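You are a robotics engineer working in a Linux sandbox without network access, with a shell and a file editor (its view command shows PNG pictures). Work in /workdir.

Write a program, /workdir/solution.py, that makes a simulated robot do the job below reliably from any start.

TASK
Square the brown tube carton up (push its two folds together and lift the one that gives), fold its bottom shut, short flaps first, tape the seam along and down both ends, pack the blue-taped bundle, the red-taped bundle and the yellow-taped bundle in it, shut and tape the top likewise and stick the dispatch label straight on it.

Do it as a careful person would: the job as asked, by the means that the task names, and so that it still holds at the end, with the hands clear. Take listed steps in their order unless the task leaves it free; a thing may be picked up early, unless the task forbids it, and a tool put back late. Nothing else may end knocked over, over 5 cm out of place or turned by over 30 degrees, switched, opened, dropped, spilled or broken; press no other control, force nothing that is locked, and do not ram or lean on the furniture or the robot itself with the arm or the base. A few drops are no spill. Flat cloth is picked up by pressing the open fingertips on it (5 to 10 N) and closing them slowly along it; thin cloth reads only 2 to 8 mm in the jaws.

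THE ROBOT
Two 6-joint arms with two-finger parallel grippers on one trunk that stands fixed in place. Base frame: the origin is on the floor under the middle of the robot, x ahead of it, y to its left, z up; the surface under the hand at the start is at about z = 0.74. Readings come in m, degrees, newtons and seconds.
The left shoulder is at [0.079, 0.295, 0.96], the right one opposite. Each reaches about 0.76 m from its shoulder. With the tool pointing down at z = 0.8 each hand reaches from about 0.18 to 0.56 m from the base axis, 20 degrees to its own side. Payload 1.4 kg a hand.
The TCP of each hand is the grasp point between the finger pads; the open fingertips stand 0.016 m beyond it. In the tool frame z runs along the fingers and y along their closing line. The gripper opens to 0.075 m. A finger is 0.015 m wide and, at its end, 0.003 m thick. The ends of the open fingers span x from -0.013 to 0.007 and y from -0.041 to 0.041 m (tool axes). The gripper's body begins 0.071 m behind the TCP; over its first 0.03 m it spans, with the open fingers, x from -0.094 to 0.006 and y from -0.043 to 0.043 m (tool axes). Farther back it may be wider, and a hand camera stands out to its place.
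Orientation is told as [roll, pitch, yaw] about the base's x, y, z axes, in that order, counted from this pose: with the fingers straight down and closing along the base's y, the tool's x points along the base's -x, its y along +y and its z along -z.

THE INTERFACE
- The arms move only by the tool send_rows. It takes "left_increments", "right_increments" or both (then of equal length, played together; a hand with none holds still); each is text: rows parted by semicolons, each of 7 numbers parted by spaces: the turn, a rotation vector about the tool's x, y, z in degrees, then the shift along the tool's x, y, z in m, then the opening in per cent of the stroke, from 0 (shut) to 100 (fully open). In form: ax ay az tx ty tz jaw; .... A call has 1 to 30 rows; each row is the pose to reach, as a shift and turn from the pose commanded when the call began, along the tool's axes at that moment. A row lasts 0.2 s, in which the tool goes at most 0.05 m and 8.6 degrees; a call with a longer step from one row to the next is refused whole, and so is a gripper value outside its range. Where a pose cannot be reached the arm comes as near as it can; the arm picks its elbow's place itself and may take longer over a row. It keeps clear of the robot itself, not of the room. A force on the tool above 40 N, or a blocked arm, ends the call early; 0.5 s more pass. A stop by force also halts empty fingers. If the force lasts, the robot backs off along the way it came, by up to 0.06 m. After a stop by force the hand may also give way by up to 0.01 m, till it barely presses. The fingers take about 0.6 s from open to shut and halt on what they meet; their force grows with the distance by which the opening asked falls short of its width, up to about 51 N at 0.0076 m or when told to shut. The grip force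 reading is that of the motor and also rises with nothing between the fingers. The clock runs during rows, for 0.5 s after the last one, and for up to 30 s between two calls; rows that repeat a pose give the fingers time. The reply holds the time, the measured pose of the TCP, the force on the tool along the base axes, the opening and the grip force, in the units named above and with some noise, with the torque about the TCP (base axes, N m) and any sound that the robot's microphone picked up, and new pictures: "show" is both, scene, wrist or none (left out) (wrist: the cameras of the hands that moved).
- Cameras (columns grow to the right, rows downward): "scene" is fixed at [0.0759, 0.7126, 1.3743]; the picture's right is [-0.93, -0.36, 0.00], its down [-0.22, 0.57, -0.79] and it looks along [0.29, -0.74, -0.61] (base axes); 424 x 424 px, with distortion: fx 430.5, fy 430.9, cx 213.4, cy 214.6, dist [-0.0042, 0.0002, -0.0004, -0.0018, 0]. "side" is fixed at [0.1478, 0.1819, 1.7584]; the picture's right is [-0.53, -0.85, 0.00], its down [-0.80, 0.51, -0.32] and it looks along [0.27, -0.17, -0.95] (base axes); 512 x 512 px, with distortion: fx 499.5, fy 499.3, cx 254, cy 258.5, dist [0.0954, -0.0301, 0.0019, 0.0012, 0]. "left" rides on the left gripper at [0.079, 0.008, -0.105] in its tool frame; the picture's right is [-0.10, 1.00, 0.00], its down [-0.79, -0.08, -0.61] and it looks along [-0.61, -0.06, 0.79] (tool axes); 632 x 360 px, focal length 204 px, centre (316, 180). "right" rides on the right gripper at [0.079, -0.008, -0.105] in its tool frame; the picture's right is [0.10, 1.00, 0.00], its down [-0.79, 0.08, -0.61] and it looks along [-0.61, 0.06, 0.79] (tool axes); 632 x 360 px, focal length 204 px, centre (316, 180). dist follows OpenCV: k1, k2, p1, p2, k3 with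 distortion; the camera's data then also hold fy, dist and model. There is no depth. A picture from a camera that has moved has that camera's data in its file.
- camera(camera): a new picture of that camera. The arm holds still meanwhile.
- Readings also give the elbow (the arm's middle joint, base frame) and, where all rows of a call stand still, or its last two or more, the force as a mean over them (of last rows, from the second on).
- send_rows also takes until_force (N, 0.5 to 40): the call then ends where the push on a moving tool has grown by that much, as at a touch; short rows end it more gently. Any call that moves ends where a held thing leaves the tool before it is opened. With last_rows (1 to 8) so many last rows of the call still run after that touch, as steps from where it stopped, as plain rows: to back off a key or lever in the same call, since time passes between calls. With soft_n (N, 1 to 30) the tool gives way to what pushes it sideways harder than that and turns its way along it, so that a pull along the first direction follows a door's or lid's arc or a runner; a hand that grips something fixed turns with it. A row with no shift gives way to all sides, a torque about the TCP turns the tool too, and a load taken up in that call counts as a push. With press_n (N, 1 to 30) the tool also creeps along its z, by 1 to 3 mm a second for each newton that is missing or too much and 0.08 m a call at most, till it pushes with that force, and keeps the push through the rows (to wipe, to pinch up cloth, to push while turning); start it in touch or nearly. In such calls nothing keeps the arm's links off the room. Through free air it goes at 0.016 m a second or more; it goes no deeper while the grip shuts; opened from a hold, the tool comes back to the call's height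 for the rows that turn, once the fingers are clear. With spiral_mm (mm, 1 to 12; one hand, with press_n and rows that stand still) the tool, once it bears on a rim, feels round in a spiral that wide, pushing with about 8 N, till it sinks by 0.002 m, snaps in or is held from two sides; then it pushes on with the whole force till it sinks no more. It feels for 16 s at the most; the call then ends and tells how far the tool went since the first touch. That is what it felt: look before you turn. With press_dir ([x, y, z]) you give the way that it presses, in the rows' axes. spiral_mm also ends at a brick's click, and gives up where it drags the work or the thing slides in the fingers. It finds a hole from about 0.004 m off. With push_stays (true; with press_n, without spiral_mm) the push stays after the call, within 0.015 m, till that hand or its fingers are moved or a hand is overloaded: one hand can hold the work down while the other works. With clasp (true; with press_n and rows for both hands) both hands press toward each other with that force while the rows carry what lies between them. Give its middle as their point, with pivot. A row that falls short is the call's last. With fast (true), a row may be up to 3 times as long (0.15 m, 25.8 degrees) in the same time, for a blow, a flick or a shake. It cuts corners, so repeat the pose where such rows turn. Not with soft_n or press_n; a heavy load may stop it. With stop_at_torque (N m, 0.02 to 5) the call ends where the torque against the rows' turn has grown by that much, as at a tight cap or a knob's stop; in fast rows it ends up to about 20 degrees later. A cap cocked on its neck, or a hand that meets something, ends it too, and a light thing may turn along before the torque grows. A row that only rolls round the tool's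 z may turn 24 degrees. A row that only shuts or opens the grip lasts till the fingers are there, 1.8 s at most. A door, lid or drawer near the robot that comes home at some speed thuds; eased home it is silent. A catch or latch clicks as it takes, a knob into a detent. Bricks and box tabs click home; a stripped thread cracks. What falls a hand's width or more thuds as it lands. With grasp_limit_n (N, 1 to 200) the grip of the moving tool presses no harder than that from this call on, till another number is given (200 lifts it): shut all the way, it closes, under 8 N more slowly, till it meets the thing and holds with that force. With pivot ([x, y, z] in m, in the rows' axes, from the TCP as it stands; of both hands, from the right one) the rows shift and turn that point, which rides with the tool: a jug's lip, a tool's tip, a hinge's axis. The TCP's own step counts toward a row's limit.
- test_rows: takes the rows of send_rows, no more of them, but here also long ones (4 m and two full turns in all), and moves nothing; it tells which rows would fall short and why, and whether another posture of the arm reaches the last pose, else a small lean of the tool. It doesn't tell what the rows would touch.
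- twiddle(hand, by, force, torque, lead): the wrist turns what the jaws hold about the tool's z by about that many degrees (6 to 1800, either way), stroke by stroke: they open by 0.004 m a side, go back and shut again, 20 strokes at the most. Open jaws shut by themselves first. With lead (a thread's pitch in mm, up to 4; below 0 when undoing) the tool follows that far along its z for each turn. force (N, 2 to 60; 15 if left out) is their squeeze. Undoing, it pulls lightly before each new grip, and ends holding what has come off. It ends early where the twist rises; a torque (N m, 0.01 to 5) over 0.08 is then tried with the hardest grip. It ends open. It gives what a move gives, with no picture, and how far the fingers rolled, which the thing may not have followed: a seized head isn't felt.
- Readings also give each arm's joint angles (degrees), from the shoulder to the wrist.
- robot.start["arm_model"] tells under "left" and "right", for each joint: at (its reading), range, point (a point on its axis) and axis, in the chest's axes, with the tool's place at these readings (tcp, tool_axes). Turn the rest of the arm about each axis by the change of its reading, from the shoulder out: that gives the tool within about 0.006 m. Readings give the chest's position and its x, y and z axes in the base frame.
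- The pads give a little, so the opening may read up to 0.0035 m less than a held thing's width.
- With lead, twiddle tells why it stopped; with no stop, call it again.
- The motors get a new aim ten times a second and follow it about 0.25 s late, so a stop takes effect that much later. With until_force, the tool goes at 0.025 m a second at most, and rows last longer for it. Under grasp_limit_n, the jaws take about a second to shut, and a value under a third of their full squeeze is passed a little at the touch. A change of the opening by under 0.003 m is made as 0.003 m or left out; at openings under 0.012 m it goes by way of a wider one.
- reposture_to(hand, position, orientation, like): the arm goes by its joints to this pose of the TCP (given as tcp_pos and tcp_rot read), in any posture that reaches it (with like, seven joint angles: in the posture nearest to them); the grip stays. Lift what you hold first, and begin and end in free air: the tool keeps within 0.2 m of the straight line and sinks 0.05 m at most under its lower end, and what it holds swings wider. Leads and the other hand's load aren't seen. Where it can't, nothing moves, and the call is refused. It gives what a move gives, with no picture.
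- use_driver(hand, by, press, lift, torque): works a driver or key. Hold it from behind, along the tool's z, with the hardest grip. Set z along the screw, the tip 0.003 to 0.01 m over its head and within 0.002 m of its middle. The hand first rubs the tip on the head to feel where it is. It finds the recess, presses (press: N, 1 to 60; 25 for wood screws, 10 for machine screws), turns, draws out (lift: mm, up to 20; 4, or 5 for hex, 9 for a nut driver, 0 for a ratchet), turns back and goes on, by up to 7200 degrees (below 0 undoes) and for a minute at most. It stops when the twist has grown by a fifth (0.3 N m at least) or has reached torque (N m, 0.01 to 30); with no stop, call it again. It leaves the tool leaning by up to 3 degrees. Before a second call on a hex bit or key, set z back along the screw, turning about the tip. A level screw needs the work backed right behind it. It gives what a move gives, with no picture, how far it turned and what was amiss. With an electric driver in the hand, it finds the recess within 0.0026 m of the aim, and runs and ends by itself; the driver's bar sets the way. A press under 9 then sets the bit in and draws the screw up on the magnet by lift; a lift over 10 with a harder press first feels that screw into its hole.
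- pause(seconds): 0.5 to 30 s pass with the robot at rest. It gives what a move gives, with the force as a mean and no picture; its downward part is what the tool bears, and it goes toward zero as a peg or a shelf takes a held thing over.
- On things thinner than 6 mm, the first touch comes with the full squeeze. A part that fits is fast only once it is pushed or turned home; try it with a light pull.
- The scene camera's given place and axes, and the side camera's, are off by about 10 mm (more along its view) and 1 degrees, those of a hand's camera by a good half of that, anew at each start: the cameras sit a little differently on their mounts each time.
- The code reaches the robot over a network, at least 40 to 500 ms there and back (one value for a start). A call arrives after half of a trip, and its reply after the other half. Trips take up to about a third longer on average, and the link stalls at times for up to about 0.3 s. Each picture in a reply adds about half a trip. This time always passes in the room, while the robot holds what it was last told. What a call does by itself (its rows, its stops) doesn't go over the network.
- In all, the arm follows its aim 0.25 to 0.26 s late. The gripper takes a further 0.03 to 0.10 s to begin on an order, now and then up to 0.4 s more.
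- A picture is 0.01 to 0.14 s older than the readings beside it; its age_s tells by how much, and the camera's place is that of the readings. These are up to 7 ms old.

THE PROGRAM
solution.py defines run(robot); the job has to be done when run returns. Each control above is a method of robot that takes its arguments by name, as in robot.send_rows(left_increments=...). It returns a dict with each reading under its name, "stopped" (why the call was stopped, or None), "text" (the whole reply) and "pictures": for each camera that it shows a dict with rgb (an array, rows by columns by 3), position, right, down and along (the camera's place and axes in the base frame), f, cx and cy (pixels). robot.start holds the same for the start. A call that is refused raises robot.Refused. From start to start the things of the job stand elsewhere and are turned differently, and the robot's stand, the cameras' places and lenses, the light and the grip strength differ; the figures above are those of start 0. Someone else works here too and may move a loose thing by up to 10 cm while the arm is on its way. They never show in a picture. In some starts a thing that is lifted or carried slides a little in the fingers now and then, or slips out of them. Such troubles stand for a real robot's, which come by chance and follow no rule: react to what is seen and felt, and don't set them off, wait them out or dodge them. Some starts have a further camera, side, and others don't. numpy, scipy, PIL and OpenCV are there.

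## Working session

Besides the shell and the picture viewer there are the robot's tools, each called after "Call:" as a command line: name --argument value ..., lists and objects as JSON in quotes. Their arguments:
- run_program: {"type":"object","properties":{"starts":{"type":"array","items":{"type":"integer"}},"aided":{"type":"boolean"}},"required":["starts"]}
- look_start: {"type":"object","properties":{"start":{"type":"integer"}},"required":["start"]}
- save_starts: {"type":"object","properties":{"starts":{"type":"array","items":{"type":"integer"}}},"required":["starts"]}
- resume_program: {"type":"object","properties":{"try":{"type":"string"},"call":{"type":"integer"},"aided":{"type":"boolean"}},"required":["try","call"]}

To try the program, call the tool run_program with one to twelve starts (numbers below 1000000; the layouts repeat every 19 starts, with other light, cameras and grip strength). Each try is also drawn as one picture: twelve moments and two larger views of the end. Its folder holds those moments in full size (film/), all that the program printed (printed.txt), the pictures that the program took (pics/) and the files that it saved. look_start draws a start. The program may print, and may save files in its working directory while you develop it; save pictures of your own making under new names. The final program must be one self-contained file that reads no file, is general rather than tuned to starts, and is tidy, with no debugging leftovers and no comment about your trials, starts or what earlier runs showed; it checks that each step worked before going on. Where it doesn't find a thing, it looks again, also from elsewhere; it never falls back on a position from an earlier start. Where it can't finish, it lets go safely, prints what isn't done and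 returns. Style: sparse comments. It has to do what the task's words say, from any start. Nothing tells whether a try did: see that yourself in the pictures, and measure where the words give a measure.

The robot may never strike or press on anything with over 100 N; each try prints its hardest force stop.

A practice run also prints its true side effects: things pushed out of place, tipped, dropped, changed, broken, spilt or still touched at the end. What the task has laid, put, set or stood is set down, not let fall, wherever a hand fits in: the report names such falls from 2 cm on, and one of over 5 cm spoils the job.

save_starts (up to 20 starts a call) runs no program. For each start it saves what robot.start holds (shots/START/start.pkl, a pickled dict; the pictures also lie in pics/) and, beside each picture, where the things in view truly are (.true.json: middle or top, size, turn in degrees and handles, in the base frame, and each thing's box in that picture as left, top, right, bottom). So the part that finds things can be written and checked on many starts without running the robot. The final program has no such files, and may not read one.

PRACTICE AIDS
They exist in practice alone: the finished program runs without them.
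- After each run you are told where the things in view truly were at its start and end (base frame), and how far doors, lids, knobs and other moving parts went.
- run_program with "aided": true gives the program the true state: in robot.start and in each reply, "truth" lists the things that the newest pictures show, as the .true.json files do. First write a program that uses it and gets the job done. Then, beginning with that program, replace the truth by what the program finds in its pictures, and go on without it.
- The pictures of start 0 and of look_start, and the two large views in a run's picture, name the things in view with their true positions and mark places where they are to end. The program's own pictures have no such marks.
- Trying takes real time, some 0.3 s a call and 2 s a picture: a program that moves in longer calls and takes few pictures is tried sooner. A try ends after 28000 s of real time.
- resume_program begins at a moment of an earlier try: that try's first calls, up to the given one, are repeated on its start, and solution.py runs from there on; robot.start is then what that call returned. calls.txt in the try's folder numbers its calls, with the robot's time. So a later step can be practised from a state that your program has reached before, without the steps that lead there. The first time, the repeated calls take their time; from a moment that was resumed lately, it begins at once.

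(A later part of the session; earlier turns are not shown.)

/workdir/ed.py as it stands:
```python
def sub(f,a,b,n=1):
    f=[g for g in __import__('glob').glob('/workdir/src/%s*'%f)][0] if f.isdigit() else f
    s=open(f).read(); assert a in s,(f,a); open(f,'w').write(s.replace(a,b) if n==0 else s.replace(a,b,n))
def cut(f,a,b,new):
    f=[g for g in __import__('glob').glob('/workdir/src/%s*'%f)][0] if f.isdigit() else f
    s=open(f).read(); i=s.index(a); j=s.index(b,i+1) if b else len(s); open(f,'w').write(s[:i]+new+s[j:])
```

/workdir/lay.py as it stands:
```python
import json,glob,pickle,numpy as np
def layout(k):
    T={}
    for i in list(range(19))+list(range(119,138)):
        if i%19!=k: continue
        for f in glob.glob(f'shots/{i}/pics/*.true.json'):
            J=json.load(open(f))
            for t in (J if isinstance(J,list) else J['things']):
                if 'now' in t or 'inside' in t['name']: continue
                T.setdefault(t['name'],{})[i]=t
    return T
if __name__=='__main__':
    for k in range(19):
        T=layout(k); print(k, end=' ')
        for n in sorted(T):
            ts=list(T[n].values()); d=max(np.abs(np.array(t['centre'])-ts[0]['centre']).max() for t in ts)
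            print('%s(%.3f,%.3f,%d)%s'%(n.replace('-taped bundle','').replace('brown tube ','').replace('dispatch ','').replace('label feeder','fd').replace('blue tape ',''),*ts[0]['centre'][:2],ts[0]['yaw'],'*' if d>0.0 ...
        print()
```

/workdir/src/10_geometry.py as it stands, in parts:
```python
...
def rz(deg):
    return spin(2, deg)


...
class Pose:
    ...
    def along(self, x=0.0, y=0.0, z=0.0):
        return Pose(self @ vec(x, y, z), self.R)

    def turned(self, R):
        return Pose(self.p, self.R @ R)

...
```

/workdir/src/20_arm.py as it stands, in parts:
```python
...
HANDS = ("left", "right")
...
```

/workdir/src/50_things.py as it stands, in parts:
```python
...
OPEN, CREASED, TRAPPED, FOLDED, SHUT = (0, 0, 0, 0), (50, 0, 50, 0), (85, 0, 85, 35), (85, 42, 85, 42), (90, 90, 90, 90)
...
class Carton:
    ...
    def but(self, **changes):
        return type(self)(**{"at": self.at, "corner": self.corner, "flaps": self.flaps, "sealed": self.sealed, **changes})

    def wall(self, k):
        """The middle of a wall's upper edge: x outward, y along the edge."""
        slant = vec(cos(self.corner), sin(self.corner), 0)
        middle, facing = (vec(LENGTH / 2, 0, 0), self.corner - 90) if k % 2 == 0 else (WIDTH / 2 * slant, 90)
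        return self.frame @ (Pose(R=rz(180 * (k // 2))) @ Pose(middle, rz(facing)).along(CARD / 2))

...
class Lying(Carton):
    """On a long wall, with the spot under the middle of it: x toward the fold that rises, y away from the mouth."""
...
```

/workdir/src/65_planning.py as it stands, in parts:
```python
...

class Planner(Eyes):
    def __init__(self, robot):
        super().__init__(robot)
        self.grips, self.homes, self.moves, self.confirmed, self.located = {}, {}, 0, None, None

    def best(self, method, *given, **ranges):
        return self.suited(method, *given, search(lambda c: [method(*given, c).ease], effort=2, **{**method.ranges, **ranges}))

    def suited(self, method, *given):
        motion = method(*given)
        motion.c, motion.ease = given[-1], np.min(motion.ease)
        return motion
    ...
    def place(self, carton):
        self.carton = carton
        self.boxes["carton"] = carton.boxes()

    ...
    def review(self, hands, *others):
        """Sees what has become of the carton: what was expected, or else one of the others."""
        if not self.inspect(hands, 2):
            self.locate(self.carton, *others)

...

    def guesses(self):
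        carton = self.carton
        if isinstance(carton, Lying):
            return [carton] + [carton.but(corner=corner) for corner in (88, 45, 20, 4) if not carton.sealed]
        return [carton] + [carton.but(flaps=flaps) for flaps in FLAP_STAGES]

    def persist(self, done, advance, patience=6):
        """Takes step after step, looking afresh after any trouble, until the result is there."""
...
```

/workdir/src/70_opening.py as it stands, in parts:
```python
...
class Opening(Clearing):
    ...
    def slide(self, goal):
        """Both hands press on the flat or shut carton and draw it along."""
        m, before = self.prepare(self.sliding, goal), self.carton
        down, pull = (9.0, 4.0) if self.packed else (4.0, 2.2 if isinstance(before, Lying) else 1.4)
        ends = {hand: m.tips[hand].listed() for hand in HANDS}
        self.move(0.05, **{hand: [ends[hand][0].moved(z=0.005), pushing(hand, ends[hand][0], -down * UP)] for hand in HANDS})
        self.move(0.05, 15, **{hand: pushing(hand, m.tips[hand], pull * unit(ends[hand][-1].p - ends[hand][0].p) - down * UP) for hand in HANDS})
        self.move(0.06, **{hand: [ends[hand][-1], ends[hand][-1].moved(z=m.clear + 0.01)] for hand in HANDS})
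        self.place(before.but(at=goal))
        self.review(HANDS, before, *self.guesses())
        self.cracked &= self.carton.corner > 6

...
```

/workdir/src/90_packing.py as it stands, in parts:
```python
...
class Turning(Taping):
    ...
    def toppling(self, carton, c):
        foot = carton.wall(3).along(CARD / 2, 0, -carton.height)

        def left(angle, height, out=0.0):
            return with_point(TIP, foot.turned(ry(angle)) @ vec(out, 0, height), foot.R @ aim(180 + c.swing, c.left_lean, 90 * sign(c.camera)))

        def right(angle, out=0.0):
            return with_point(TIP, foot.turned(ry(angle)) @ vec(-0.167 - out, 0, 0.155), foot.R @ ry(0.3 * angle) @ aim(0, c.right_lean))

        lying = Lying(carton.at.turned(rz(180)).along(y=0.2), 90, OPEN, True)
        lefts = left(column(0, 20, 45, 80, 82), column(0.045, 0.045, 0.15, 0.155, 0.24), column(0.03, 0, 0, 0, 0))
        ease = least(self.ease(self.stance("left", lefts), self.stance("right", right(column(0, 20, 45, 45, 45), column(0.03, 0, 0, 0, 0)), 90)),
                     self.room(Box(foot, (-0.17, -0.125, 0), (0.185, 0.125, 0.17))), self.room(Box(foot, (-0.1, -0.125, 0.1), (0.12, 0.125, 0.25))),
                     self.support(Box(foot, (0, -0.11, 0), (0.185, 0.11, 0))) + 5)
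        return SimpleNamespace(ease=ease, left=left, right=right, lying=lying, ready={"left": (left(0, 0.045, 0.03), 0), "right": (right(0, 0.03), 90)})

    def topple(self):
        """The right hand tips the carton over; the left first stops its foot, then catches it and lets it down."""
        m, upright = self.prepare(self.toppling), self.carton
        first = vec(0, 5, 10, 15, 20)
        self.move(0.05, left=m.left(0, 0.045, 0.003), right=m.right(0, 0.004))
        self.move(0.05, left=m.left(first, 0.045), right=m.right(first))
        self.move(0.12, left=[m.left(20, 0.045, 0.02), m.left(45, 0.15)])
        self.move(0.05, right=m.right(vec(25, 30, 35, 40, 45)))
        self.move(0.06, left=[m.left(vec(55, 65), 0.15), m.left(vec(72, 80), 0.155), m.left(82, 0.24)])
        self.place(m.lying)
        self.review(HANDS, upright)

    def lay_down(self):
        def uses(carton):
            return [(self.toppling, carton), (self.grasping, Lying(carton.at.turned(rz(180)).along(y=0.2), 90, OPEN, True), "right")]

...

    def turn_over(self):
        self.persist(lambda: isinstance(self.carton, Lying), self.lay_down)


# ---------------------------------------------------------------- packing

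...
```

```bash
cd /workdir && cat > e1.py <<'EOF'
from ed import *
sub('50','''    def wall(self, k):
        """The middle of a wall's upper edge''','''    def tipped(self, k):
        """With its upper end taped, tipped over the foot of a long wall."""
        return Lying(self.at.turned(rz(90 * (k - 1))).along(y=0.2), 90, OPEN, True)

    def wall(self, k):
        """The middle of a wall's upper edge''')
sub('90','''        lying = Lying(carton.at.turned(rz(180)).along(y=0.2), 90, OPEN, True)
''','')
sub('90','''right=right, lying=lying, ready''','''right=right, ready''')
sub('90','''        self.place(m.lying)
''','''        self.place(upright.tipped(3))
''')
sub('90','''(self.grasping, Lying(carton.at.turned(rz(180)).along(y=0.2), 90, OPEN, True), "right")]''','''(self.grasping, carton.tipped(3), "right")]''')
sub('90','''    def turn_over(self):
        self.persist(lambda: isinstance(self.carton, Lying), self.lay_down)
''','''    def turn_over(self):
        self.tipping = True
        self.persist(lambda: isinstance(self.carton, Lying), self.lay_down)
        self.tipping = False
''')
sub('65','''    def guesses(self):
        carton = self.carton
        if isinstance(carton, Lying):
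            return [carton] + [carton.but(corner=corner) for corner in (88, 45, 20, 4) if not carton.sealed]
''','''    def guesses(self, carton=None):
        """The shapes that the carton may have come to."""
        carton = carton or self.carton
        if isinstance(carton, Lying):
            return [carton] + [carton.but(corner=corner) for corner in (88, 45, 20, 4) if not carton.sealed]
        if self.tipping:
            return [carton, carton.tipped(1), carton.tipped(3)]
''')
sub('65','''class Planner(Eyes):
''','''class Planner(Eyes):
    tipping = False

''')
sub('70','''        self.review(HANDS, before, *self.guesses())
''','''        self.review(HANDS, *self.guesses()[1:], *self.guesses(before) if self.tipping else [before])
''')
EOF
python3 e1.py && grep -n "\.lying" src/*.py dev/*.py t3.py dry.py | head; python3 go.py 'ALL'
```

```text
t3.py:28:    def topple(s): s.place(s.say('topple',s.toppling,s.carton).lying)
```

Call:
run_program --starts '[124]' --aided true

```text
start 124: the program ran to its end; ended at 1897 s after 1045 calls; force stops 0; side effects: none; picture: runs/154_start124/film.png
truly, at the start (base frame, m): brown tube carton middle [0.321, -0.119, 0.742], turned -99.0 degrees; blue-taped bundle middle [0.36, 0.103, 0.758], turned -88.0 degrees; brown tube carton inside top [0.277, -0.112, 0.823], turned -99.0 degrees; red-taped bundle middle [0.38, 0.165, 0.758], turned -90.0 degrees; yellow-taped bundle middle [0.323, 0.317, 0.758], turned -22.0 degrees; dispatch label middle [0.517, -0.321, 0.815], turned -99.0 degrees; brown tube carton front top flap middle [0.412, -0.134, 0.742], turned to 0.0 degrees (shut 90.0, open 0.0); brown tube carton left top flap middle [0.414, -0.094, 0.748], turned to 0.0 degrees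 (shut 90.0, open 0.0); brown tube carton left wall middle [0.328, -0.08, 0.748], turned to 2.0 degrees (shut 90.0, open 0.0); brown tube carton back top flap middle [0.386, -0.292, 0.751], turned to 0.0 degrees (shut 90.0, open 0.0); brown tube carton back wall middle [0.296, -0.277, 0.751], turned to 178.0 degrees (shut 90.0, open 0.0); brown tube carton front bottom flap middle [0.231, -0.105, 0.742], turned to 0.0 degrees (shut 90.0, open 0.0); brown tube carton left bottom flap middle [0.241, -0.066, 0.748], turned to 0.0 degrees (shut 90.0, open 0.0); brown tube carton back bottom flap middle [0.206, -0.263, 0.751], turned to 0.0 degrees (shut 90.0, open 0.0); label feeder middle [0.542, -0.325, 0.777], turned -99.0 degrees; leaflet middle [0.61, -0.017, 0.873], turned -92.0 degrees
truly, at the end (base frame, m): brown tube carton middle [0.253, 0.027, 0.792], turned 103.0 degrees; dispatch label middle [0.433, -0.34, 0.748], turned -97.0 degrees; brown tube carton front top flap middle [0.293, 0.036, 0.843], turned to 90.2 degrees (shut 90.0, open 0.0); brown tube carton left top flap middle [0.351, -0.034, 0.839], turned to 89.9 degrees (shut 90.0, open 0.0); brown tube carton back top flap middle [0.373, 0.054, 0.843], turned to 90.0 degrees (shut 90.0, open 0.0); brown tube carton right top flap middle [0.315, 0.124, 0.839], turned to 89.9 degrees (shut 90.0, open 0.0); brown tube carton left wall middle [0.36, -0.074, 0.792], turned to 89.9 degrees (shut 90.0, open 0.0); brown tube carton back wall middle [0.413, 0.063, 0.792], turned to 90.1 degrees (shut 90.0, open 0.0); brown tube carton right wall middle [0.307, 0.164, 0.792], turned to 89.9 degrees (shut 90.0, open 0.0); leaflet middle [0.62, -0.014, 0.873], turned -89.0 degrees; ball bearing middle [-0.005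, 0.48, 0.744], turned 180.0 degrees; ball bearing middle [-0.005, 0.55, 0.744], turned 180.0 degrees; fibre vane middle [-0.078, 0.462, 0.755], turned 0.0 degrees; label feeder middle [0.543, -0.327, 0.777], turned -97.0 degrees; fibre vane middle [-0.078, 0.496, 0.755], turned 0.0 degrees
truly, parts that move: brown tube carton front top flap turns from 90 (shut) to 0 (open) degrees: 0 at the start, -10.2 to 90.3 on the way, 90.2 at the end; brown tube carton left top flap turns from 90 (shut) to 0 (open) degrees: 0 at the start, -1.8 to 105 on the way, 89.9 at the end; brown tube carton left wall turns from 90 (shut) to 0 (open) degrees: 2 at the start, 2 to 120.6 on the way, 89.9 at the end; brown tube carton back top flap turns from 90 (shut) to 0 (open) degrees: 0 at the start, -14.7 to 90.3 on the way, 90 at the end; brown tube carton back wall turns from 90 (shut) to 0 (open) degrees: 178 at the start, 59.4 to 178 on the way, 90.1 at the end; brown tube carton front bottom flap turns from 90 (shut) to 0 (open) degrees: 0 at the start, -1.4 to 90.3 on the way, 90 at the end; brown tube carton left bottom flap turns from 90 (shut) to 0 (open) degrees: 0 at the start, 0 to 133.4 on the way, 89.7 at the end; brown tube carton back bottom flap turns from 90 (shut) to 0 (open) degrees: 0 at the start, -11.9 to 90.3 on the way, 90 at the end
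TROUBLE stick the label does not lie straight on the carton
```

```bash
cd /workdir; L=$(find runs/154_start124 -name log.txt); grep -nE "^ *[0-9]+ [A-Z_]+ |TROUBLE|locate|stop" $L | cut -c1-170 | sed -n 1,140p
```

```text
2:   0 SURVEY   t=0
5:  49 PARK yellow bundle  t=85
20:  68 PARK red bundle  t=114
34:  85 PARK blue bundle  t=137
49: 102 OPEN_UP   t=161
54: 102 SLIDE (0.347 0.193 -91.4)  t=161
63: 118 OPEN_UP   t=199
67: 118 CRACK   t=199
89: 146 OPEN_UP   t=239
91: 146 SQUARE   t=239
106: 165 STAND right (0.397 -0.045 100.8)  t=279
123: 178 CREASE 2  t=316
137: 189 CREASE 0  t=338
151: 201 TRAP   t=360
174: 221 ROLL_IN 1 left  t=394
194: 238 HAUL 1 left (0.313 -0.296 120.6)  t=420
221: 268 FLATTEN   t=466
234: 281 TAPE   t=490
242: 281 TURN_GUN (0.385 -0.541 18.7)  t=490
263: 308 LAY_TAPE   t=538
336: 376 SLIDE (0.341 0.062 178.1)  t=659
346: 391 TOPPLE   t=698
359: 408 STAND right (0.366 -0.009 83.0)  t=728
376: 424 PUT_IN blue bundle 0  t=771
401: 447 PUT_IN red bundle 1  t=815
425: 469 PUT_IN yellow bundle 2  t=857
453: 491 SPREAD 3 left  t=894
471: 506 CREASE 2  t=913
486: 517 CREASE 0  t=929
500: 529 TRAP   t=950
523: 549 ROLL_IN 1 left  t=983
543: 565 HAUL 3 left (0.347 -0.159 117.5)  t=1006
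570: 594 FLATTEN   t=1048
576: 602  TROUBLE in move: a move was cut short (out of reach)
577: 602 FREE_HANDS   t=1064
580: 612   locate None C(0.338 -0.159 116.7) c89 f[82 47 88 49] share [0.86, 0.72, 0.74, 0.75, 0.82, 0.91, 0.87] n 530 true(0.279 -0.197 0.792 116.0)
589: 612 TAPE   t=1079
603: 623 LAY_TAPE   t=1110
674: 691  TROUBLE in lay_tape: the tape does not run along the seam and down both ends
675: 691 FREE_HANDS   t=1235
677: 700   locate None C(0.346 -0.177 117.0) c90 f[90 88 86 92] share [0.91, 0.55, 0.57, 0.59, 0.64, 0.79, 0.91] n 526 true(0.287 -0.216 0.792 117.0)
686: 700 TAPE   t=1247
699: 710 LAY_TAPE   t=1275
764: 774  TROUBLE in lay_tape: the tape does not run along the seam and down both ends
765: 774 FREE_HANDS   t=1395
767: 783   locate None C(0.353 -0.193 118.1) c89 f[90 88 87 92] share [0.91, 0.51, 0.54, 0.58, 0.61, 0.8, 0.91] n 515 true(0.295 -0.233 0.792 118.0)
776: 783 TAPE   t=1408
789: 793 LAY_TAPE   t=1436
851: 855  TROUBLE in lay_tape: the tape does not run along the seam and down both ends
852: 855 FREE_HANDS   t=1554
854: 864   locate None C(0.353 -0.194 118.5) c89 f[90 88 86 91] share [0.9, 0.56, 0.6, 0.62, 0.61, 0.77, 0.9] n 532 true(0.295 -0.234 0.792 118.0)
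863: 864 TAPE   t=1566
876: 874 LAY_TAPE   t=1597
942: 935 STICK   t=1711
947: 935 SLIDE (0.314 0.094 100.0)  t=1711
958: 950 TAKE_LABEL right namespace(ease=np.fl  t=1745
964: 961 TAKE_LABEL right namespace(ease=np.fl  t=1763
969: 970 TAKE_LABEL left namespace(ease=np.fl  t=1772
975: 981 TAKE_LABEL right namespace(ease=np.fl  t=1794
980: 990 TAKE_LABEL right namespace(ease=np.fl  t=1803
985: 999 TAKE_LABEL right namespace(ease=np.fl  t=1813
992:1011 LAY_LABEL right namespace(ease=np.fl  t=1825
1001:1029 WIPE (0.279 0.042 102.5)  t=1860
1015:1045  TROUBLE in stick: the label does not lie straight on the carton
1016:1045 END t=1896 cpu=232 MB=253
```

```bash
cd /workdir && L=$(find runs/154_start124 -name log.txt); sed -n 935,1016p $L | cut -c1-260
```

```text
 928     R[318 -573 746.0] f[ 0.6  0.  -1.3] r1 w52.7 
 929     R[317 -573 802.5] f[ 0.  -0.2  0. ] r2 w52.7 
 932   check tape gun True (0.367 -0.532 22.3) true(0.377 -0.529 0.769 22.0)
 935   inspect True C(0.356 -0.191 118.4) c90 f[90 89 89 89] share [1.0] n 195 true(0.295 -0.234 0.792 118.0)
 935   taped True 
 935   taped True 
 935 == stick
 935 STICK   t=1711
 935   plan labelling -26 [swing=-23.9 lean=55 camera=0.108 end=0.398 along=0.000212 pad_yaw=131 pad_lean=35.9] 0.4s
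 935   plan labelling -16 [swing=2.63 lean=55 camera=0.0324 end=-0.857 along=0.0192 pad_yaw=-180 pad_lean=36.5] 0.4s
 935   plan labelling -16 [swing=2.63 lean=55 camera=0.0324 end=-0.857 along=0.0192 pad_yaw=-180 pad_lean=36.5] 0.3s
 935   spot (0.314 0.094 100.0) 28 4.6s
 935 SLIDE (0.314 0.094 100.0)  t=1711
 935   plan sliding 28 [left_along=-0.000669 left_yaw=-46.5 left_lean=16.1 right_along=0.00064 right_yaw=52.3 right_lean=15.5] 0.4s
 937     R[317 -574 803.2] f[ 0.  -0.1 -0.1] r2 w0.0 
 942   inspect True C(0.355 -0.192 118.9) c90 f[90 89 89 89] share [0.95] n 663 true(0.295 -0.234 0.792 118.0)
 943     L[309 -109 843.1] f[ 0.4 -0.3 -9.7] r11 w0.0 R[395 -272 846.9] f[  0.8   0.  -11.4] r10 w0.0 lab(457 -343 786 -97)
 945     L[276 210 833.6] f[ 0.2  0.2 -1.6] r2 w0.0 R[331 -16 848.9] f[ -1.4   6.8 -11.7] r12 w0.0 bea(-5 480 744 180) car(253 27 792 103) lab(433 -340 748 -97)
 946     L[299 182 899.1] f[ 0.  -0.2 -0.2] r3 w0.0 R[329 5 897.4] f[-0.3  0.2  0.9] r1 w0.0 
 950   inspect True C(0.320 0.049 104.0) c91 f[90 89 89 90] share [0.9] n 512 true(0.253 0.027 0.792 103.0)
 950   plan labelling 17 [swing=-8.92 lean=75.4 camera=-0.245 end=0.411 along=0.00564 pad_yaw=165 pad_lean=35.4] 0.4s
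 950   plan labelling 26 [swing=9.14 lean=60.5 camera=0.781 end=-0.951 along=-0.00288 pad_yaw=-178 pad_lean=35.4] 0.4s
 950   plan labelling 26 [swing=9.14 lean=60.5 camera=0.781 end=-0.951 along=-0.00288 pad_yaw=-178 pad_lean=35.4] 0.3s
 950 TAKE_LABEL right namespace(ease=np.fl  t=1745
 952     R[329 6 898.4] f[-0.2  0.4  0.2] r2 w26.0 bea(-5 550 744 180)
 961   check label False (0.540 -0.189 13.9) true(0.433 -0.340 0.748 -97.0)
 961   plan labelling -7 [swing=-27 lean=69.7 camera=-1 end=0.563 along=0.0147 pad_yaw=114 pad_lean=34.1] 0.3s
 961   plan labelling 30 [swing=0.213 lean=66 camera=1 end=-0.6 along=-0.000591 pad_yaw=180 pad_lean=34.7] 0.3s
 961   plan labelling 30 [swing=0.213 lean=66 camera=1 end=-0.6 along=-0.000591 pad_yaw=180 pad_lean=34.7] 0.4s
 961 TAKE_LABEL right namespace(ease=np.fl  t=1763
 970   check label False (0.444 -0.263 -9.5) true(0.433 -0.340 0.748 -97.0)
 970   plan labelling 7 [swing=-14.9 lean=70.7 camera=-0.615 end=0.822 along=0.00628 pad_yaw=154 pad_lean=35.5] 0.3s
 970   plan labelling 2 [swing=-19.8 lean=76.3 camera=-0.603 end=-0.148 along=0.0133 pad_yaw=173 pad_lean=34.1] 0.3s
 970   plan labelling 7 [swing=-14.9 lean=70.7 camera=-0.615 end=0.822 along=0.00628 pad_yaw=154 pad_lean=35.5] 0.4s
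 970 TAKE_LABEL left namespace(ease=np.fl  t=1772
 972     L[274 401 982.7] f[-0.3 -0.2  2.8] r0 w26.0 
 981   check label False (0.415 -0.325 5.0) true(0.433 -0.340 0.748 -97.0)
 981   plan labelling -9 [swing=-35 lean=68.7 camera=-0.333 end=1 along=-1.56e-05 pad_yaw=-180 pad_lean=35.5] 0.4s
 981   plan labelling 22 [swing=18 lean=61.6 camera=0.913 end=-0.933 along=-0.0155 pad_yaw=-180 pad_lean=34.3] 0.3s
 981   plan labelling 22 [swing=18 lean=61.6 camera=0.913 end=-0.933 along=-0.0155 pad_yaw=-180 pad_lean=34.3] 0.4s
 981 TAKE_LABEL right namespace(ease=np.fl  t=1794
 990   check label False (0.392 -0.340 89.5) true(0.433 -0.340 0.748 -97.0)
 990   plan labelling -554 [swing=-35 lean=55 camera=-0.724 end=-0.484 along=5.89e-05 pad_yaw=-81.4 pad_lean=34.9] 0.3s
 990   plan labelling 17 [swing=-21.2 lean=59 camera=1 end=-0.929 along=-0.00045 pad_yaw=180 pad_lean=35.2] 0.3s
 990   plan labelling 17 [swing=-21.2 lean=59 camera=1 end=-0.929 along=-0.00045 pad_yaw=180 pad_lean=35.2] 0.3s
 990 TAKE_LABEL right namespace(ease=np.fl  t=1803
 999   check label False (0.384 -0.341 81.7) true(0.433 -0.340 0.748 -97.0)
 999   plan labelling -509 [swing=-35 lean=55 camera=-0.601 end=0.196 along=7.18e-06 pad_yaw=180 pad_lean=35] 0.3s
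 999   plan labelling 19 [swing=-14.4 lean=59.2 camera=0.293 end=-0.243 along=-0.000217 pad_yaw=180 pad_lean=35.3] 0.3s
 999   plan labelling 19 [swing=-14.4 lean=59.2 camera=0.293 end=-0.243 along=-0.000217 pad_yaw=180 pad_lean=35.3] 0.3s
 999 TAKE_LABEL right namespace(ease=np.fl  t=1813
1003   check label True (0.384 -0.341 81.7) true(0.433 -0.340 0.748 -97.0)
1005     R[378 -385 815.1] f[ 0.6  0.5 -0.2] r3 w26.0 van(-78 462 755 0)
1006     R[377 -385 825.5] f[ 0.1 -0.5  0.7] r2 w26.0 
1007     R[377 -385 825.5] f[ 0.2 -0.4  0.5] r1 w0.0 
1008     R[379 -445 924.8] f[-0.1 -0.5 -0. ] r3 w0.0 van(-78 496 755 0)
1011   label_shows None true(0.433 -0.340 0.748 -97.0)
1011 LAY_LABEL right namespace(ease=np.fl  t=1825
1013     L[276 402 986.1] f[ 0.1 -0.2 -1.5] r2 w22.1 
1017   label_in_hand (0.000 0.000 0.0) true(0.433 -0.340 0.748 -97.0)
1022   inspect True C(0.316 0.050 102.5) c91 f[90 89 89 91] share [0.89] n 556 true(0.253 0.027 0.792 103.0)
1023     R[290 -8 853.6] f[-0.1  0.   0.1] r1 w0.0 
1024     L[271 70 847.5] f[ 1.4 -2.6 -9.5] r8 w22.1 
1025     R[290 -5 858.7] f[ 0.5  0.6 -1.6] r2 w14.9 
1026     R[298 -46 871.4] f[-0.2 -2.1  1.7] r3 w14.9 
1027     L[273 66 936.9] f[-0.5  1.3  2.1] r3 w22.1 
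1029 WIPE (0.279 0.042 102.5)  t=1860
1029   plan wiping 33 [turn=-6.77 end=-0.711 lean=16.6 hold_at=-0.1 hold_yaw=17.8 hold_lean=54.7] 0.2s
1029   plan wiping 32 [turn=2.65 end=0.391 lean=17.4 hold_at=0.00926 hold_yaw=137 hold_lean=53.2] 0.2s
1029   plan wiping 33 [turn=-6.77 end=-0.711 lean=16.6 hold_at=-0.1 hold_yaw=17.8 hold_lean=54.7] 0.2s
1030     L[275 401 980.8] f[-0.6 -0.1  3.4] r2 w18.9 
1032     R[274 -400 986.7] f[ 0.1 -0.2 -0.8] r1 w0.0 
1034     R[407 -30 852.6] f[ 0.1  1.  -8.2] r9 w0.0 
1035     R[408 -31 851.3] f[ -0.1   1.1 -11.2] r11 w0.0 
1036     L[288 -5 850.2] f[ 0.3 -0.2 -1.3] r1 w18.9 
1037     L[265 91 863.2] f[0.3 0.6 1.5] r4 w18.9 
1038     L[290 -5 850.9] f[ 0.3 -0.4 -2.1] r4 w52.1 
1039     L[267 92 862.4] f[0.2 0.5 1.3] r2 w52.1 
1040     L[288 -3 896.1] f[-0.1  0.5  0.6] r2 w52.1 R[403 -30 897.4] f[ 0.2 -0.3 -0.7] r2 w0.0 
1045   label_shows None true(0.433 -0.340 0.748 -97.0)
1045  TROUBLE in stick: the label does not lie straight on the carton
1045 END t=1896 cpu=232 MB=253
```

```bash
cd /workdir && L=$(find runs/154_start124 -name log.txt); sed -n 603,674p $L | cut -c1-210; python3 th.py 154 | cut -c1-250
```

```text
 623 LAY_TAPE   t=1110
 623   plan taping -0 [lean=1.04 astride_at=0.0635 astride_swing=-2.58 astride_lean=42.6 aside_at=0.0339 aside_off=0.0264 aside_swing=44.1 aside_lean=64.8] 0.9s
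 626     L[273 400 988.6] f[ 0.4  0.5 -2.6] r1 w75.0 bea(-5 480 744 180) gun(433 -329 999 -56) van(-78 462 755 0)
 631   inspect True C(0.341 -0.157 116.1) c89 f[82 48 88 48] share [0.68] n 311 true(0.279 -0.197 0.792 116.0)
 632   grip tape gun [-0.3 -1.  -1.1  0.3 -0.7 -0.4] share 0.62 n 120 est [ 0.423 -0.325  0.999] true(0.433 -0.329 0.999 -56.0) tilt 92
 633     L[314 -101 907.7] f[ 0.5 -1.1 -1.5] r2 w75.0 b(329 -170 765 -158)
 634     L[305 -90 874.1] f[ 0.4 -0.4 -4.6] r5 w75.0 bt59 ft60
 635     L[306 -88 864.3] f[ 0.   0.2 -7.1] r7 w55.9 bt72 ft73 lt89 rt89
 636     L[304 -88 854.2] f[  0.6  -0.9 -10.5] r8 w43.7 bt82 ft82
 637     L[304 -87 845.8] f[  0.9  -1.1 -11. ] r10 w33.4 bt90 ft90
 638     L[304 -88 845.0] f[  1.9  -3.5 -14.4] r15 w26.7 
 639     L[302 -88 844.0] f[  1.1  -1.9 -15. ] r16 w26.7 
 640     true [-152    3  -48] h74 n[0 0] | est [-149    2  -48] h75 | f[-0.7 -3.2 -4.2] l[87 13 -1] [ -2.2  -0.2 -15. ] r[-0.5  0.7 -2.5] 
 641     true [-137    2  -45] h74 n[ 0 -1] | est [-133    2  -46] h75 | f[ 0.3 -2.3 -3.7] l[87 13 -1] [ -2.2  -0.2 -15. ] r[-2.5 -0.7 -3. ] 
 642     true [-137    3  -49] h74 n[-1  0] | est [-128    3  -50] h76 | f[ 4.6 -2.9 -4.6] l[87 13 -1] [ -2.2  -0.2 -15. ] r[-5.9 -0.3 -0.8] 
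   <643 send_rows> heard: rip
 643     true [-136    7  -34] h74 n[0 0] | est [-127    7  -35] h76 | f[ 5.3 -0.  -0.4] l[87 13 -1] [ -2.2  -0.2 -15. ] r[-5.   0.3 -6.1] 
   <644 send_rows> heard: rip
 644     true [-136    8  -17] h74 n[-1  0] | est [-127    7  -18] h77 | f[ 5.3 -0.2 -0.4] l[87 13 -1] [ -2.2  -0.2 -15. ] r[-5.7  0.9 -7.2] 
 645     true [-136    3   -5] h72 n[ 0 -1] | est [-139    4   -6] h74 | f[ 1.1 -1.1 -2.2] l[87 13 -1] [ -2.2  -0.2 -15. ] r[-4.3  0.5 -6.2] 
 646     L[303 -87 844.4] f[  0.6  -0.9 -13.8] r15 w26.7 
 647     true [-135    6   13] h73 n[ 0 -1] | est [-137    7   13] h75 | f[0.2 1.2 0.5] l[88 13 -1] [ -0.9  -0.1 -13.6] r[ 0.5  0.2 -5.6] 
 648     true [-124    5   21] h74 n[ 0 -1] | est [-127    6   21] h75 | f[0.3 1.2 0.6] l[88 13 -1] [ -0.9  -0.1 -13.6] r[-1.7 -1.9 -1.5] 
 649     true [-114    2   26] h72 n[ 0 -1] | est [-115    3   26] h74 | f[-0.5 -1.2 -2.4] l[88 13 -1] [ -0.9  -0.1 -13.6] r[ 0.1  0.4 -4.6] 
 650     true [-106    6   11] h71 n[0 1] | est [-108    7   10] h73 | f[-0.3 -0.8 -2. ] l[88 13 -1] [ -0.9  -0.1 -13.6] r[-0.3  0.3 -1.9] 
   <651 send_rows> heard: rip
 651     true [-106    6   10] h71 n[0 2] | est [-106    7    7] h73 | f[ 0.  -1.3 -8.9] l[88 13 -1] [ -0.9  -0.1 -13.6] r[0.3 2.  2.5] 
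   <652 send_rows> heard: rip
 652     true [-73   4  10] h69 n[1 2] | est [-73   6   7] h71 | f[ 0.6 -0.5 -8.3] l[88 13 -1] [ -0.8  -0.1 -13.5] r[-1.   1.4  2.6] 
   <653 send_rows> heard: rip
 653     true [-35   5  10] h66 n[1 2] | est [-36   7   7] h68 | f[ 0.6  0.1 -7.4] l[88 13 -1] [ -0.8  -0.1 -13.5] r[-0.9  0.9  1.7] 
 654     L[307 -88 889.1] f[-0.8  1.6  2.2] r2 w26.2 
 655     L[401 -83 884.0] f[-0.2  0.4  0.5] r8 w0.0 
 656     true [-36   4  10] h66 n[1 2] | est [-37   6   8] h68 | f[ 0.2 -1.3 -9.2] l[ 49 -78  39] [0.2 0.  0.3] r[0.1 2.  2.8] 
   <657 send_rows> heard: rip, rip
 657     true [11  2 11] h56 n[1 1] | est [11  4  7] h59 | f[ 0.8  0.9 -5.8] l[ 49 -78  39] [0.5 0.1 0.3] r[-1.9  2.4  1.4] 
   <658 send_rows> heard: rip, rip
 658     true [63 -3 10] h45 n[0 1] | est [61  0  8] h48 | f[-0.4 -1.2 -6.2] l[ 49 -78  39] [0.1 0.1 0.2] r[-3.1  1.3  2. ] 
   <659 send_rows> heard: rip
 659     true [99 -4 11] h36 n[0 0] | est [98  0  7] h39 | f[ 0.9  0.7 -5. ] l[ 48 -78  39] [0.1 0.1 0.2] r[-3.   0.9  1. ] 
   <660 send_rows> heard: rip
 660     L[349 -116 848.4] f[-0.4  0.8 -4.4] r7 w0.0 
 661     L[349 -117 849.8] f[-0.3  0.7 -3.7] r5 w0.0 
 662     true [109  -1  17] h32 n[0 0] | est [107   2  14] h35 | f[ 0.2  1.  -7.5] l[ 41 -16  10] [ 0.8 -0.  -3.7] r[-6.8  2.7  4.2] 
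 663     true [112   0  18] h32 n[0 0] | est [109   4  15] h35 | f[ 0.5  0.4 -0.8] l[ 41 -16  10] [ 0.8 -0.  -3.7] r[ 4.7 -2.2 -4.7] 
 664     true [137   2  16] h30 n[0 0] | est [133   6  15] h32 | f[ 0.1 -0.1  0.7] l[ 41 -16  10] [ 0.8 -0.  -3.7] r[-2.6  1.6 -4. ] 
 665     true [147   1   5] h28 n[0 0] | est [144   5   3] h31 | f[ 1.  -0.   1.6] l[ 41 -16  10] [ 0.6 -0.  -3.7] r[-3.1  1.  -3.2] 
 666     true [149   0 -10] h29 n[0 0] | est [145   4 -12] h31 | f[-0.6 -1.1  0. ] l[ 41 -16  10] [ 0.6 -0.  -3.7] r[-0.   0.2 -3.2] 
 667     true [135  -2  -5] h27 n[ 1 -1] | est [130   2  -7] h29 | f[-2.8 -1.4 -2.1] l[ 41 -16  10] [ 0.7 -0.1 -3.7] r[ 2.9 -0.5 -4.9] 
   <668 send_rows> heard: rip
 668     true [114  21  20] h18 n[6 1] | est [89 26 15] h20 | f[0.2 0.2 1.4] l[ 60 -19  10] [ 0.9 -0.1 -3.6] r[ 2.1  0.5 -1.5]  b(336 -188 765 -157) car(287 -216 792 117) r(415 -158 765 -154) y(373 -171 765 -15
   <669 send_rows> heard: snap
 669     true [99 24 18] h14 n[8 2] | est [74 29 14] h16 | f[ 1.5 -0.1  0.5] l[ 60 -18  10] [ 1.  -0.1 -3.6] r[ 0.3  2.4 -0.4] 
 670     true [87 25 19] h7 n[9 2] | est [62 31 13] h10 | f[-2.3 -0.7 -4.5] l[ 60 -18  10] [ 1.  -0.1 -3.6] r[-0.7  0.2  1.1] 
 671     true [65 22 18] h20 n[9 3] | est [40 26 13] h22 | f[-1.3 -0.7 -6. ] l[ 60 -18  10] [ 1.  -0.1 -3.6] r[-0.2 -0.1 -1.1] 
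 672     true [50 17 18] h27 n[9 3] | est [27 20 12] h30 | f[-1.6 -0.6 -8.3] l[ 60 -18  10] [ 1.  -0.2 -3.5] r[ 1.9 -1.6  0.6] 
   <673 send_rows> heard: rip
 673     true [43 13 18] h31 n[10  2] | est [21 14 10] h35 | f[ -4.8  -2.6 -13.3] l[ 59 -21  10] [ 0.8  0.3 -3.8] r[4.6 1.4 4.9] 
 674     true [40  3 17] h37 n[8 2] | est [18  2  7] h41 | f[ -3.   -1.4 -15. ] l[ 57 -30  10] [ 0.7  1.8 -4.4] r[5.7 3.2 8.1] 
 675     true [80 16 18] h31 n[5 0] | est [65 18  6] h36 | f[  1.1   1.2 -13.1] l[ 57 -25  10] [ 1.5  0.7 -3.6] r[-6.2  0.6  8.2] 
   <676 send_rows> heard: snap, rip
 676     true [110   7  17] h37 n[5 0] | est [96  9  7] h42 | f[  2.4   1.9 -12.5] l[ 57 -24  10] [ 1.6  0.7 -3.5] r[-5.3  1.1  7.8] 
 677     L[347 -110 889.8] f[0.1 1.1 0.3] r3 w0.0 
   <679 send_rows> heard: snap
 682     R[326 -576 750.7] f[ 0.7 -0.1 -1.6] r3 w21.8 bea(-5 550 744 180) gun(385 -535 775 21)
 683     R[323 -577 745.3] f[ 1.6  0.1 -1.4] r4 w21.8 gun(383 -535 770 21) van(-78 496 755 0)
 684     R[319 -566 746.4] f[ 2.4 -1.2 -3.2] r7 w52.5 van(-78 462 755 0)
 685     R[327 -576 803.5] f[-0.4 -0.3  1. ] r5 w52.7 
 688   check tape gun True (0.374 -0.537 20.8) true(0.383 -0.535 0.769 21.0)
 691   inspect True C(0.348 -0.173 117.3) c91 f[90 89 89 90] share [0.98] n 204 true(0.287 -0.216 0.792 117.0)
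 691   taped False 
 691  TROUBLE in lay_tape: the tape does not run along the seam and down both ends
124@308 BU(0.326 -0.291 124.2) H15/15 y9 r r y10 H13/14 r y8 r r y8 H-0/7 rr rrr y6 r r H11/12 y4 r y3 >16 rr y-3 s True
124@623 up(0.341 -0.157 116.1) H15/16 y3 r r y8 H14/15 r y6 r r y5 H-0/8 rr rr y-3 r r H4/5 y-1 r y21 >21 s y25 r sr s False
124@710 up(0.349 -0.173 116.8) H15/14 y8 r r y10 H13/13 r y7 r r y5 H-1/8 rr rr y5 r r H4/4 y4 r y30 >19 s y34 rs False
124@793 up(0.355 -0.188 118.0) H15/14 r y1 r r y3 H14/12 r y0 r r y1 H0/7 rr rr y-9 rr H4/5 y-9 r y-6 y-7 s False
124@874 up(0.356 -0.190 118.0) H15/15 r y4 r r y6 H14/12 r y5 r r y4 H-0/10 rr rr y2 r r H5/8 y-2 r y3 rr y0 s True
```

```bash
cd /workdir && L=$(find runs/154_start124 -name log.txt); grep -n "lab(\|fee(" $L | cut -c1-260; grep -n "plan taping\|plan cramped\|spot (\|plan hauling\|plan flattening" $L | cut -c1-190 | sed -n 1,70p
```

```text
8:  51     L[277 402 985.1] f[ 0.  -0.1  0.1] r0 w60.1 bea(-5 550 744 180) gun(343 -498 769 5) b(360 103 758 -88) car(321 -119 742 -99) bb0 bt0 fb0 ft0 lb0 lt0 lw2 rb-0 lab(517 -321 815 -99) fee(542 -325 777 -99) r(380 165 758 -90) y(323 317 758 -22)
201: 248     L[235 -235 957.7] f[ 1.4 -6.1 -4.5] r7 w2.5 car(269 -338 875 -55) fb49 lw91 rb88 lab(525 -324 838 -97)
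204: 253     L[236 -235 958.7] f[ 0.2 -3.4 -3.3] r5 w2.5 fee(543 -327 777 -97)
314: 356     true [135   3  -1] h24 n[4 1] | est [122  12  -8] h27 | f[0.3 2.8 3.9] l[ 20 -17   7] [  0.2   0.3 -11.3] r[ 5.1 -0.2 -5.5]  car(277 -355 871 -53) lab(529 -325 842 -97)
341: 386     L[254 84 924.5] f[-0.6  1.2 -3.9] r4 w0.0 R[431 51 927.4] f[ 0.6  2.6 -7. ] r11 w0.0 car(355 -26 872 -2) bt18 lab(517 -323 815 -97)
745: 751     true [109  30  24] h17 n[8 1] | est [88 36 16] h20 | f[ 1.2 -0.4  2.7] l[ 41 -25  10] [ 0.2  0.2 -3.7] r[ 1.2 -0.2 -2.5]  car(295 -233 792 118) lab(518 -324 820 -97)
797: 806     true [-151    1  -51] h74 n[0 0] | est [-151    0  -51] h75 | f[-0.1 -0.7 -1.3] l[80 10 -2] [ -2.2  -0.1 -14.7] r[-2.8 -1.  -1.9]  lab(474 -326 797 -83)
878: 877     L[274 399 985.1] f[-0.2  0.1  0.6] r1 w75.0 gun(454 -361 1002 -55) lab(468 -326 795 -81)
881: 884     L[329 -135 858.0] f[ 0.9 -1.9 -2.2] r2 w25.8 lab(463 -330 795 -76)
884: 887     true [-150    6  -51] h74 n[0 0] | est [-150    4  -51] h75 | f[-0.1 -1.1 -1.6] l[80  9 -2] [ -2.1  -0.2 -14.6] r[-1.2  0.1 -3.1]  lab(462 -339 787 -97)
924: 916     true [135   2 -15] h27 n[1 0] | est [128   7 -20] h29 | f[-7.2 -1.   0.1] l[ 28 -16   9] [-1.2  0.5 -4.5] r[ 7.9  1.5 -1.6]  lab(459 -340 787 -97)
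951: 943     L[309 -109 843.1] f[ 0.4 -0.3 -9.7] r11 w0.0 R[395 -272 846.9] f[  0.8   0.  -11.4] r10 w0.0 lab(457 -343 786 -97)
952: 945     L[276 210 833.6] f[ 0.2  0.2 -1.6] r2 w0.0 R[331 -16 848.9] f[ -1.4   6.8 -11.7] r12 w0.0 bea(-5 480 744 180) car(253 27 792 103) lab(433 -340 748 -97)
53: 102   spot (0.347 0.193 -91.4) 12 11.1s
105: 165   spot (0.397 -0.045 100.8) 21 10.8s
118: 178   plan hauling 4 [lean=74 along=0.088] 0.2s
119: 178   plan hauling -20 [lean=53.3 along=0.03] 0.2s
120: 178   plan hauling 4 [lean=74 along=0.088] 0.2s
121: 178   plan hauling 4 [lean=55.1 along=0.083] 0.2s
132: 189   plan hauling 2 [lean=74 along=0.088] 0.2s
133: 189   plan hauling -25 [lean=62.6 along=0.03] 0.2s
134: 189   plan hauling 2 [lean=74 along=0.088] 0.2s
135: 189   plan hauling 2 [lean=57.8 along=0.0898] 0.2s
146: 201   plan hauling -1 [lean=74 along=0.088] 0.2s
147: 201   plan hauling -37 [lean=44.6 along=0.03] 0.2s
148: 201   plan hauling -1 [lean=74 along=0.088] 0.2s
149: 201   plan hauling -1 [lean=49.4 along=0.0795] 0.2s
169: 221   plan hauling 6 [lean=74.1 along=0.088] 0.2s
170: 221   plan hauling 6 [lean=63.9 along=0.0868] 0.2s
171: 221   plan hauling 6 [lean=74 along=0.088] 0.2s
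172: 221   plan hauling 5 [lean=59.5 along=0.0896] 0.2s
187: 238   plan hauling -1 [lean=75.2 along=0.0887] 0.2s
188: 238   plan hauling -1 [lean=65.5 along=0.0882] 0.2s
189: 238   plan hauling -1 [lean=74.5 along=0.0882] 0.2s
190: 238   plan hauling -48 [lean=67.9 along=0.03] 0.2s
191: 238   plan taping -42 [lean=12 astride_at=0.0662 astride_swing=-3.12 astride_lean=47.6 aside_at=0.032 aside_off=0.0212 aside_swing=83.8 aside_lean=52.7] 1.8s
192: 238   plan flattening 18 [along=0.06 left_swing=70.7 right_swing=16.5 left_lean=55.9 right_lean=48] 0.3s
193: 238   spot (0.313 -0.296 120.6) 4 10.5s
195: 238   plan hauling 4 [lean=75.3 along=0.0886] 0.2s
215: 268   plan hauling -5 [lean=74.2 along=0.0881] 0.2s
216: 268   plan hauling -57 [lean=10 along=0.03] 0.2s
217: 268   plan hauling -5 [lean=74.2 along=0.0881] 0.2s
218: 268   plan hauling -66 [lean=10 along=0.03] 0.2s
219: 268   plan taping 12 [lean=-1.88 astride_at=0.0605 astride_swing=-2.27 astride_lean=45 aside_at=0.00961 aside_off=0.0215 aside_swing=36.9 aside_lean=63.8] 1.8s
220: 268   plan flattening 20 [along=0.06 left_swing=66.8 right_swing=16.3 left_lean=56.7 right_lean=46] 0.3s
222: 268   plan flattening 20 [along=0.06 left_swing=66.8 right_swing=16.3 left_lean=56.7 right_lean=46] 0.3s
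228: 281   plan hauling -6 [lean=75.2 along=0.0889] 0.2s
229: 281   plan hauling -88 [lean=10 along=0.03] 0.2s
230: 281   plan hauling -6 [lean=75.8 along=0.0893] 0.2s
231: 281   plan hauling -112 [lean=10 along=0.03] 0.2s
232: 281   plan taping 18 [lean=-1.89 astride_at=0.0615 astride_swing=1.09 astride_lean=47.4 aside_at=0.0104 aside_off=0.0224 aside_swing=36.8 aside_lean=67.2] 1.6s
233: 281   plan flattening 31 [along=0.0585 left_swing=39.4 right_swing=21.3 left_lean=53.8 right_lean=47] 0.2s
235: 281   plan taping -42 [lean=-18 astride_at=0.0599 astride_swing=0.562 astride_lean=40.9 aside_at=0.0144 aside_off=0.02 aside_swing=48.9 aside_lean=45.1] 0.8s
236: 281   plan taping -17 [lean=-9 astride_at=0.0603 astride_swing=-1.03 astride_lean=43 aside_at=0.0151 aside_off=0.02 aside_swing=48.8 aside_lean=49.9] 0.9s
237: 281   plan taping 13 [lean=0 astride_at=0.0621 astride_swing=-1.48 astride_lean=44.8 aside_at=0.00159 aside_off=0.0218 aside_swing=42 aside_lean=63.4] 0.9s
238: 281   plan taping -54 [lean=10 astride_at=0.059 astride_swing=0.904 astride_lean=40.6 aside_at=0.0146 aside_off=0.0202 aside_swing=46.9 aside_lean=44.3] 0.8s
240: 281   spot (0.385 -0.541 18.7) 13 5.4s
264: 308   plan taping 16 [lean=-0.857 astride_at=0.0599 astride_swing=-2.54 astride_lean=46.4 aside_at=0.000574 aside_off=0.0239 aside_swing=41.4 aside_lean=64.4] 1.0s
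335: 376   spot (0.341 0.062 178.1) 11 7.7s
358: 408   spot (0.366 -0.009 83.0) 12 13.1s
371: 424   plan hauling 39 [lean=71.4 along=0.0882] 0.2s
372: 424   plan hauling 39 [lean=65.1 along=0.0886] 0.2s
373: 424   plan hauling 39 [lean=71.7 along=0.0882] 0.2s
374: 424   plan hauling 39 [lean=72.8 along=0.0883] 0.2s
396: 447   plan hauling 38 [lean=71.7 along=0.0882] 0.2s
397: 447   plan hauling 38 [lean=65.6 along=0.0882] 0.2s
398: 447   plan hauling 38 [lean=72.1 along=0.0882] 0.2s
399: 447   plan hauling 38 [lean=72.6 along=0.0882] 0.2s
420: 469   plan hauling 50 [lean=70.8 along=0.0916] 0.2s
421: 469   plan hauling 46 [lean=61.3 along=0.0913] 0.2s
422: 469   plan hauling 51 [lean=70.7 along=0.0913] 0.2s
423: 469   plan hauling 50 [lean=69.4 along=0.091] 0.2s
448: 491   plan hauling 50 [lean=70.9 along=0.0918] 0.2s
449: 491   plan hauling 46 [lean=61.4 along=0.0916] 0.2s
450: 491   plan hauling 51 [lean=70.8 along=0.0915] 0.1s
451: 491   plan hauling 49 [lean=69.1 along=0.0912] 0.1s
466: 506   plan hauling 53 [lean=68.8 along=0.0901] 0.1s
467: 506   plan hauling 47 [lean=60.8 along=0.0908] 0.1s
468: 506   plan hauling 53 [lean=70.3 along=0.0902] 0.1s
469: 506   plan hauling 49 [lean=69.5 along=0.0916] 0.2s
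481: 517   plan hauling 51 [lean=69.4 along=0.091] 0.1s
482: 517   plan hauling 53 [lean=59.5 along=0.0879] 0.2s
483: 517   plan hauling 52 [lean=70.4 along=0.091] 0.2s
```

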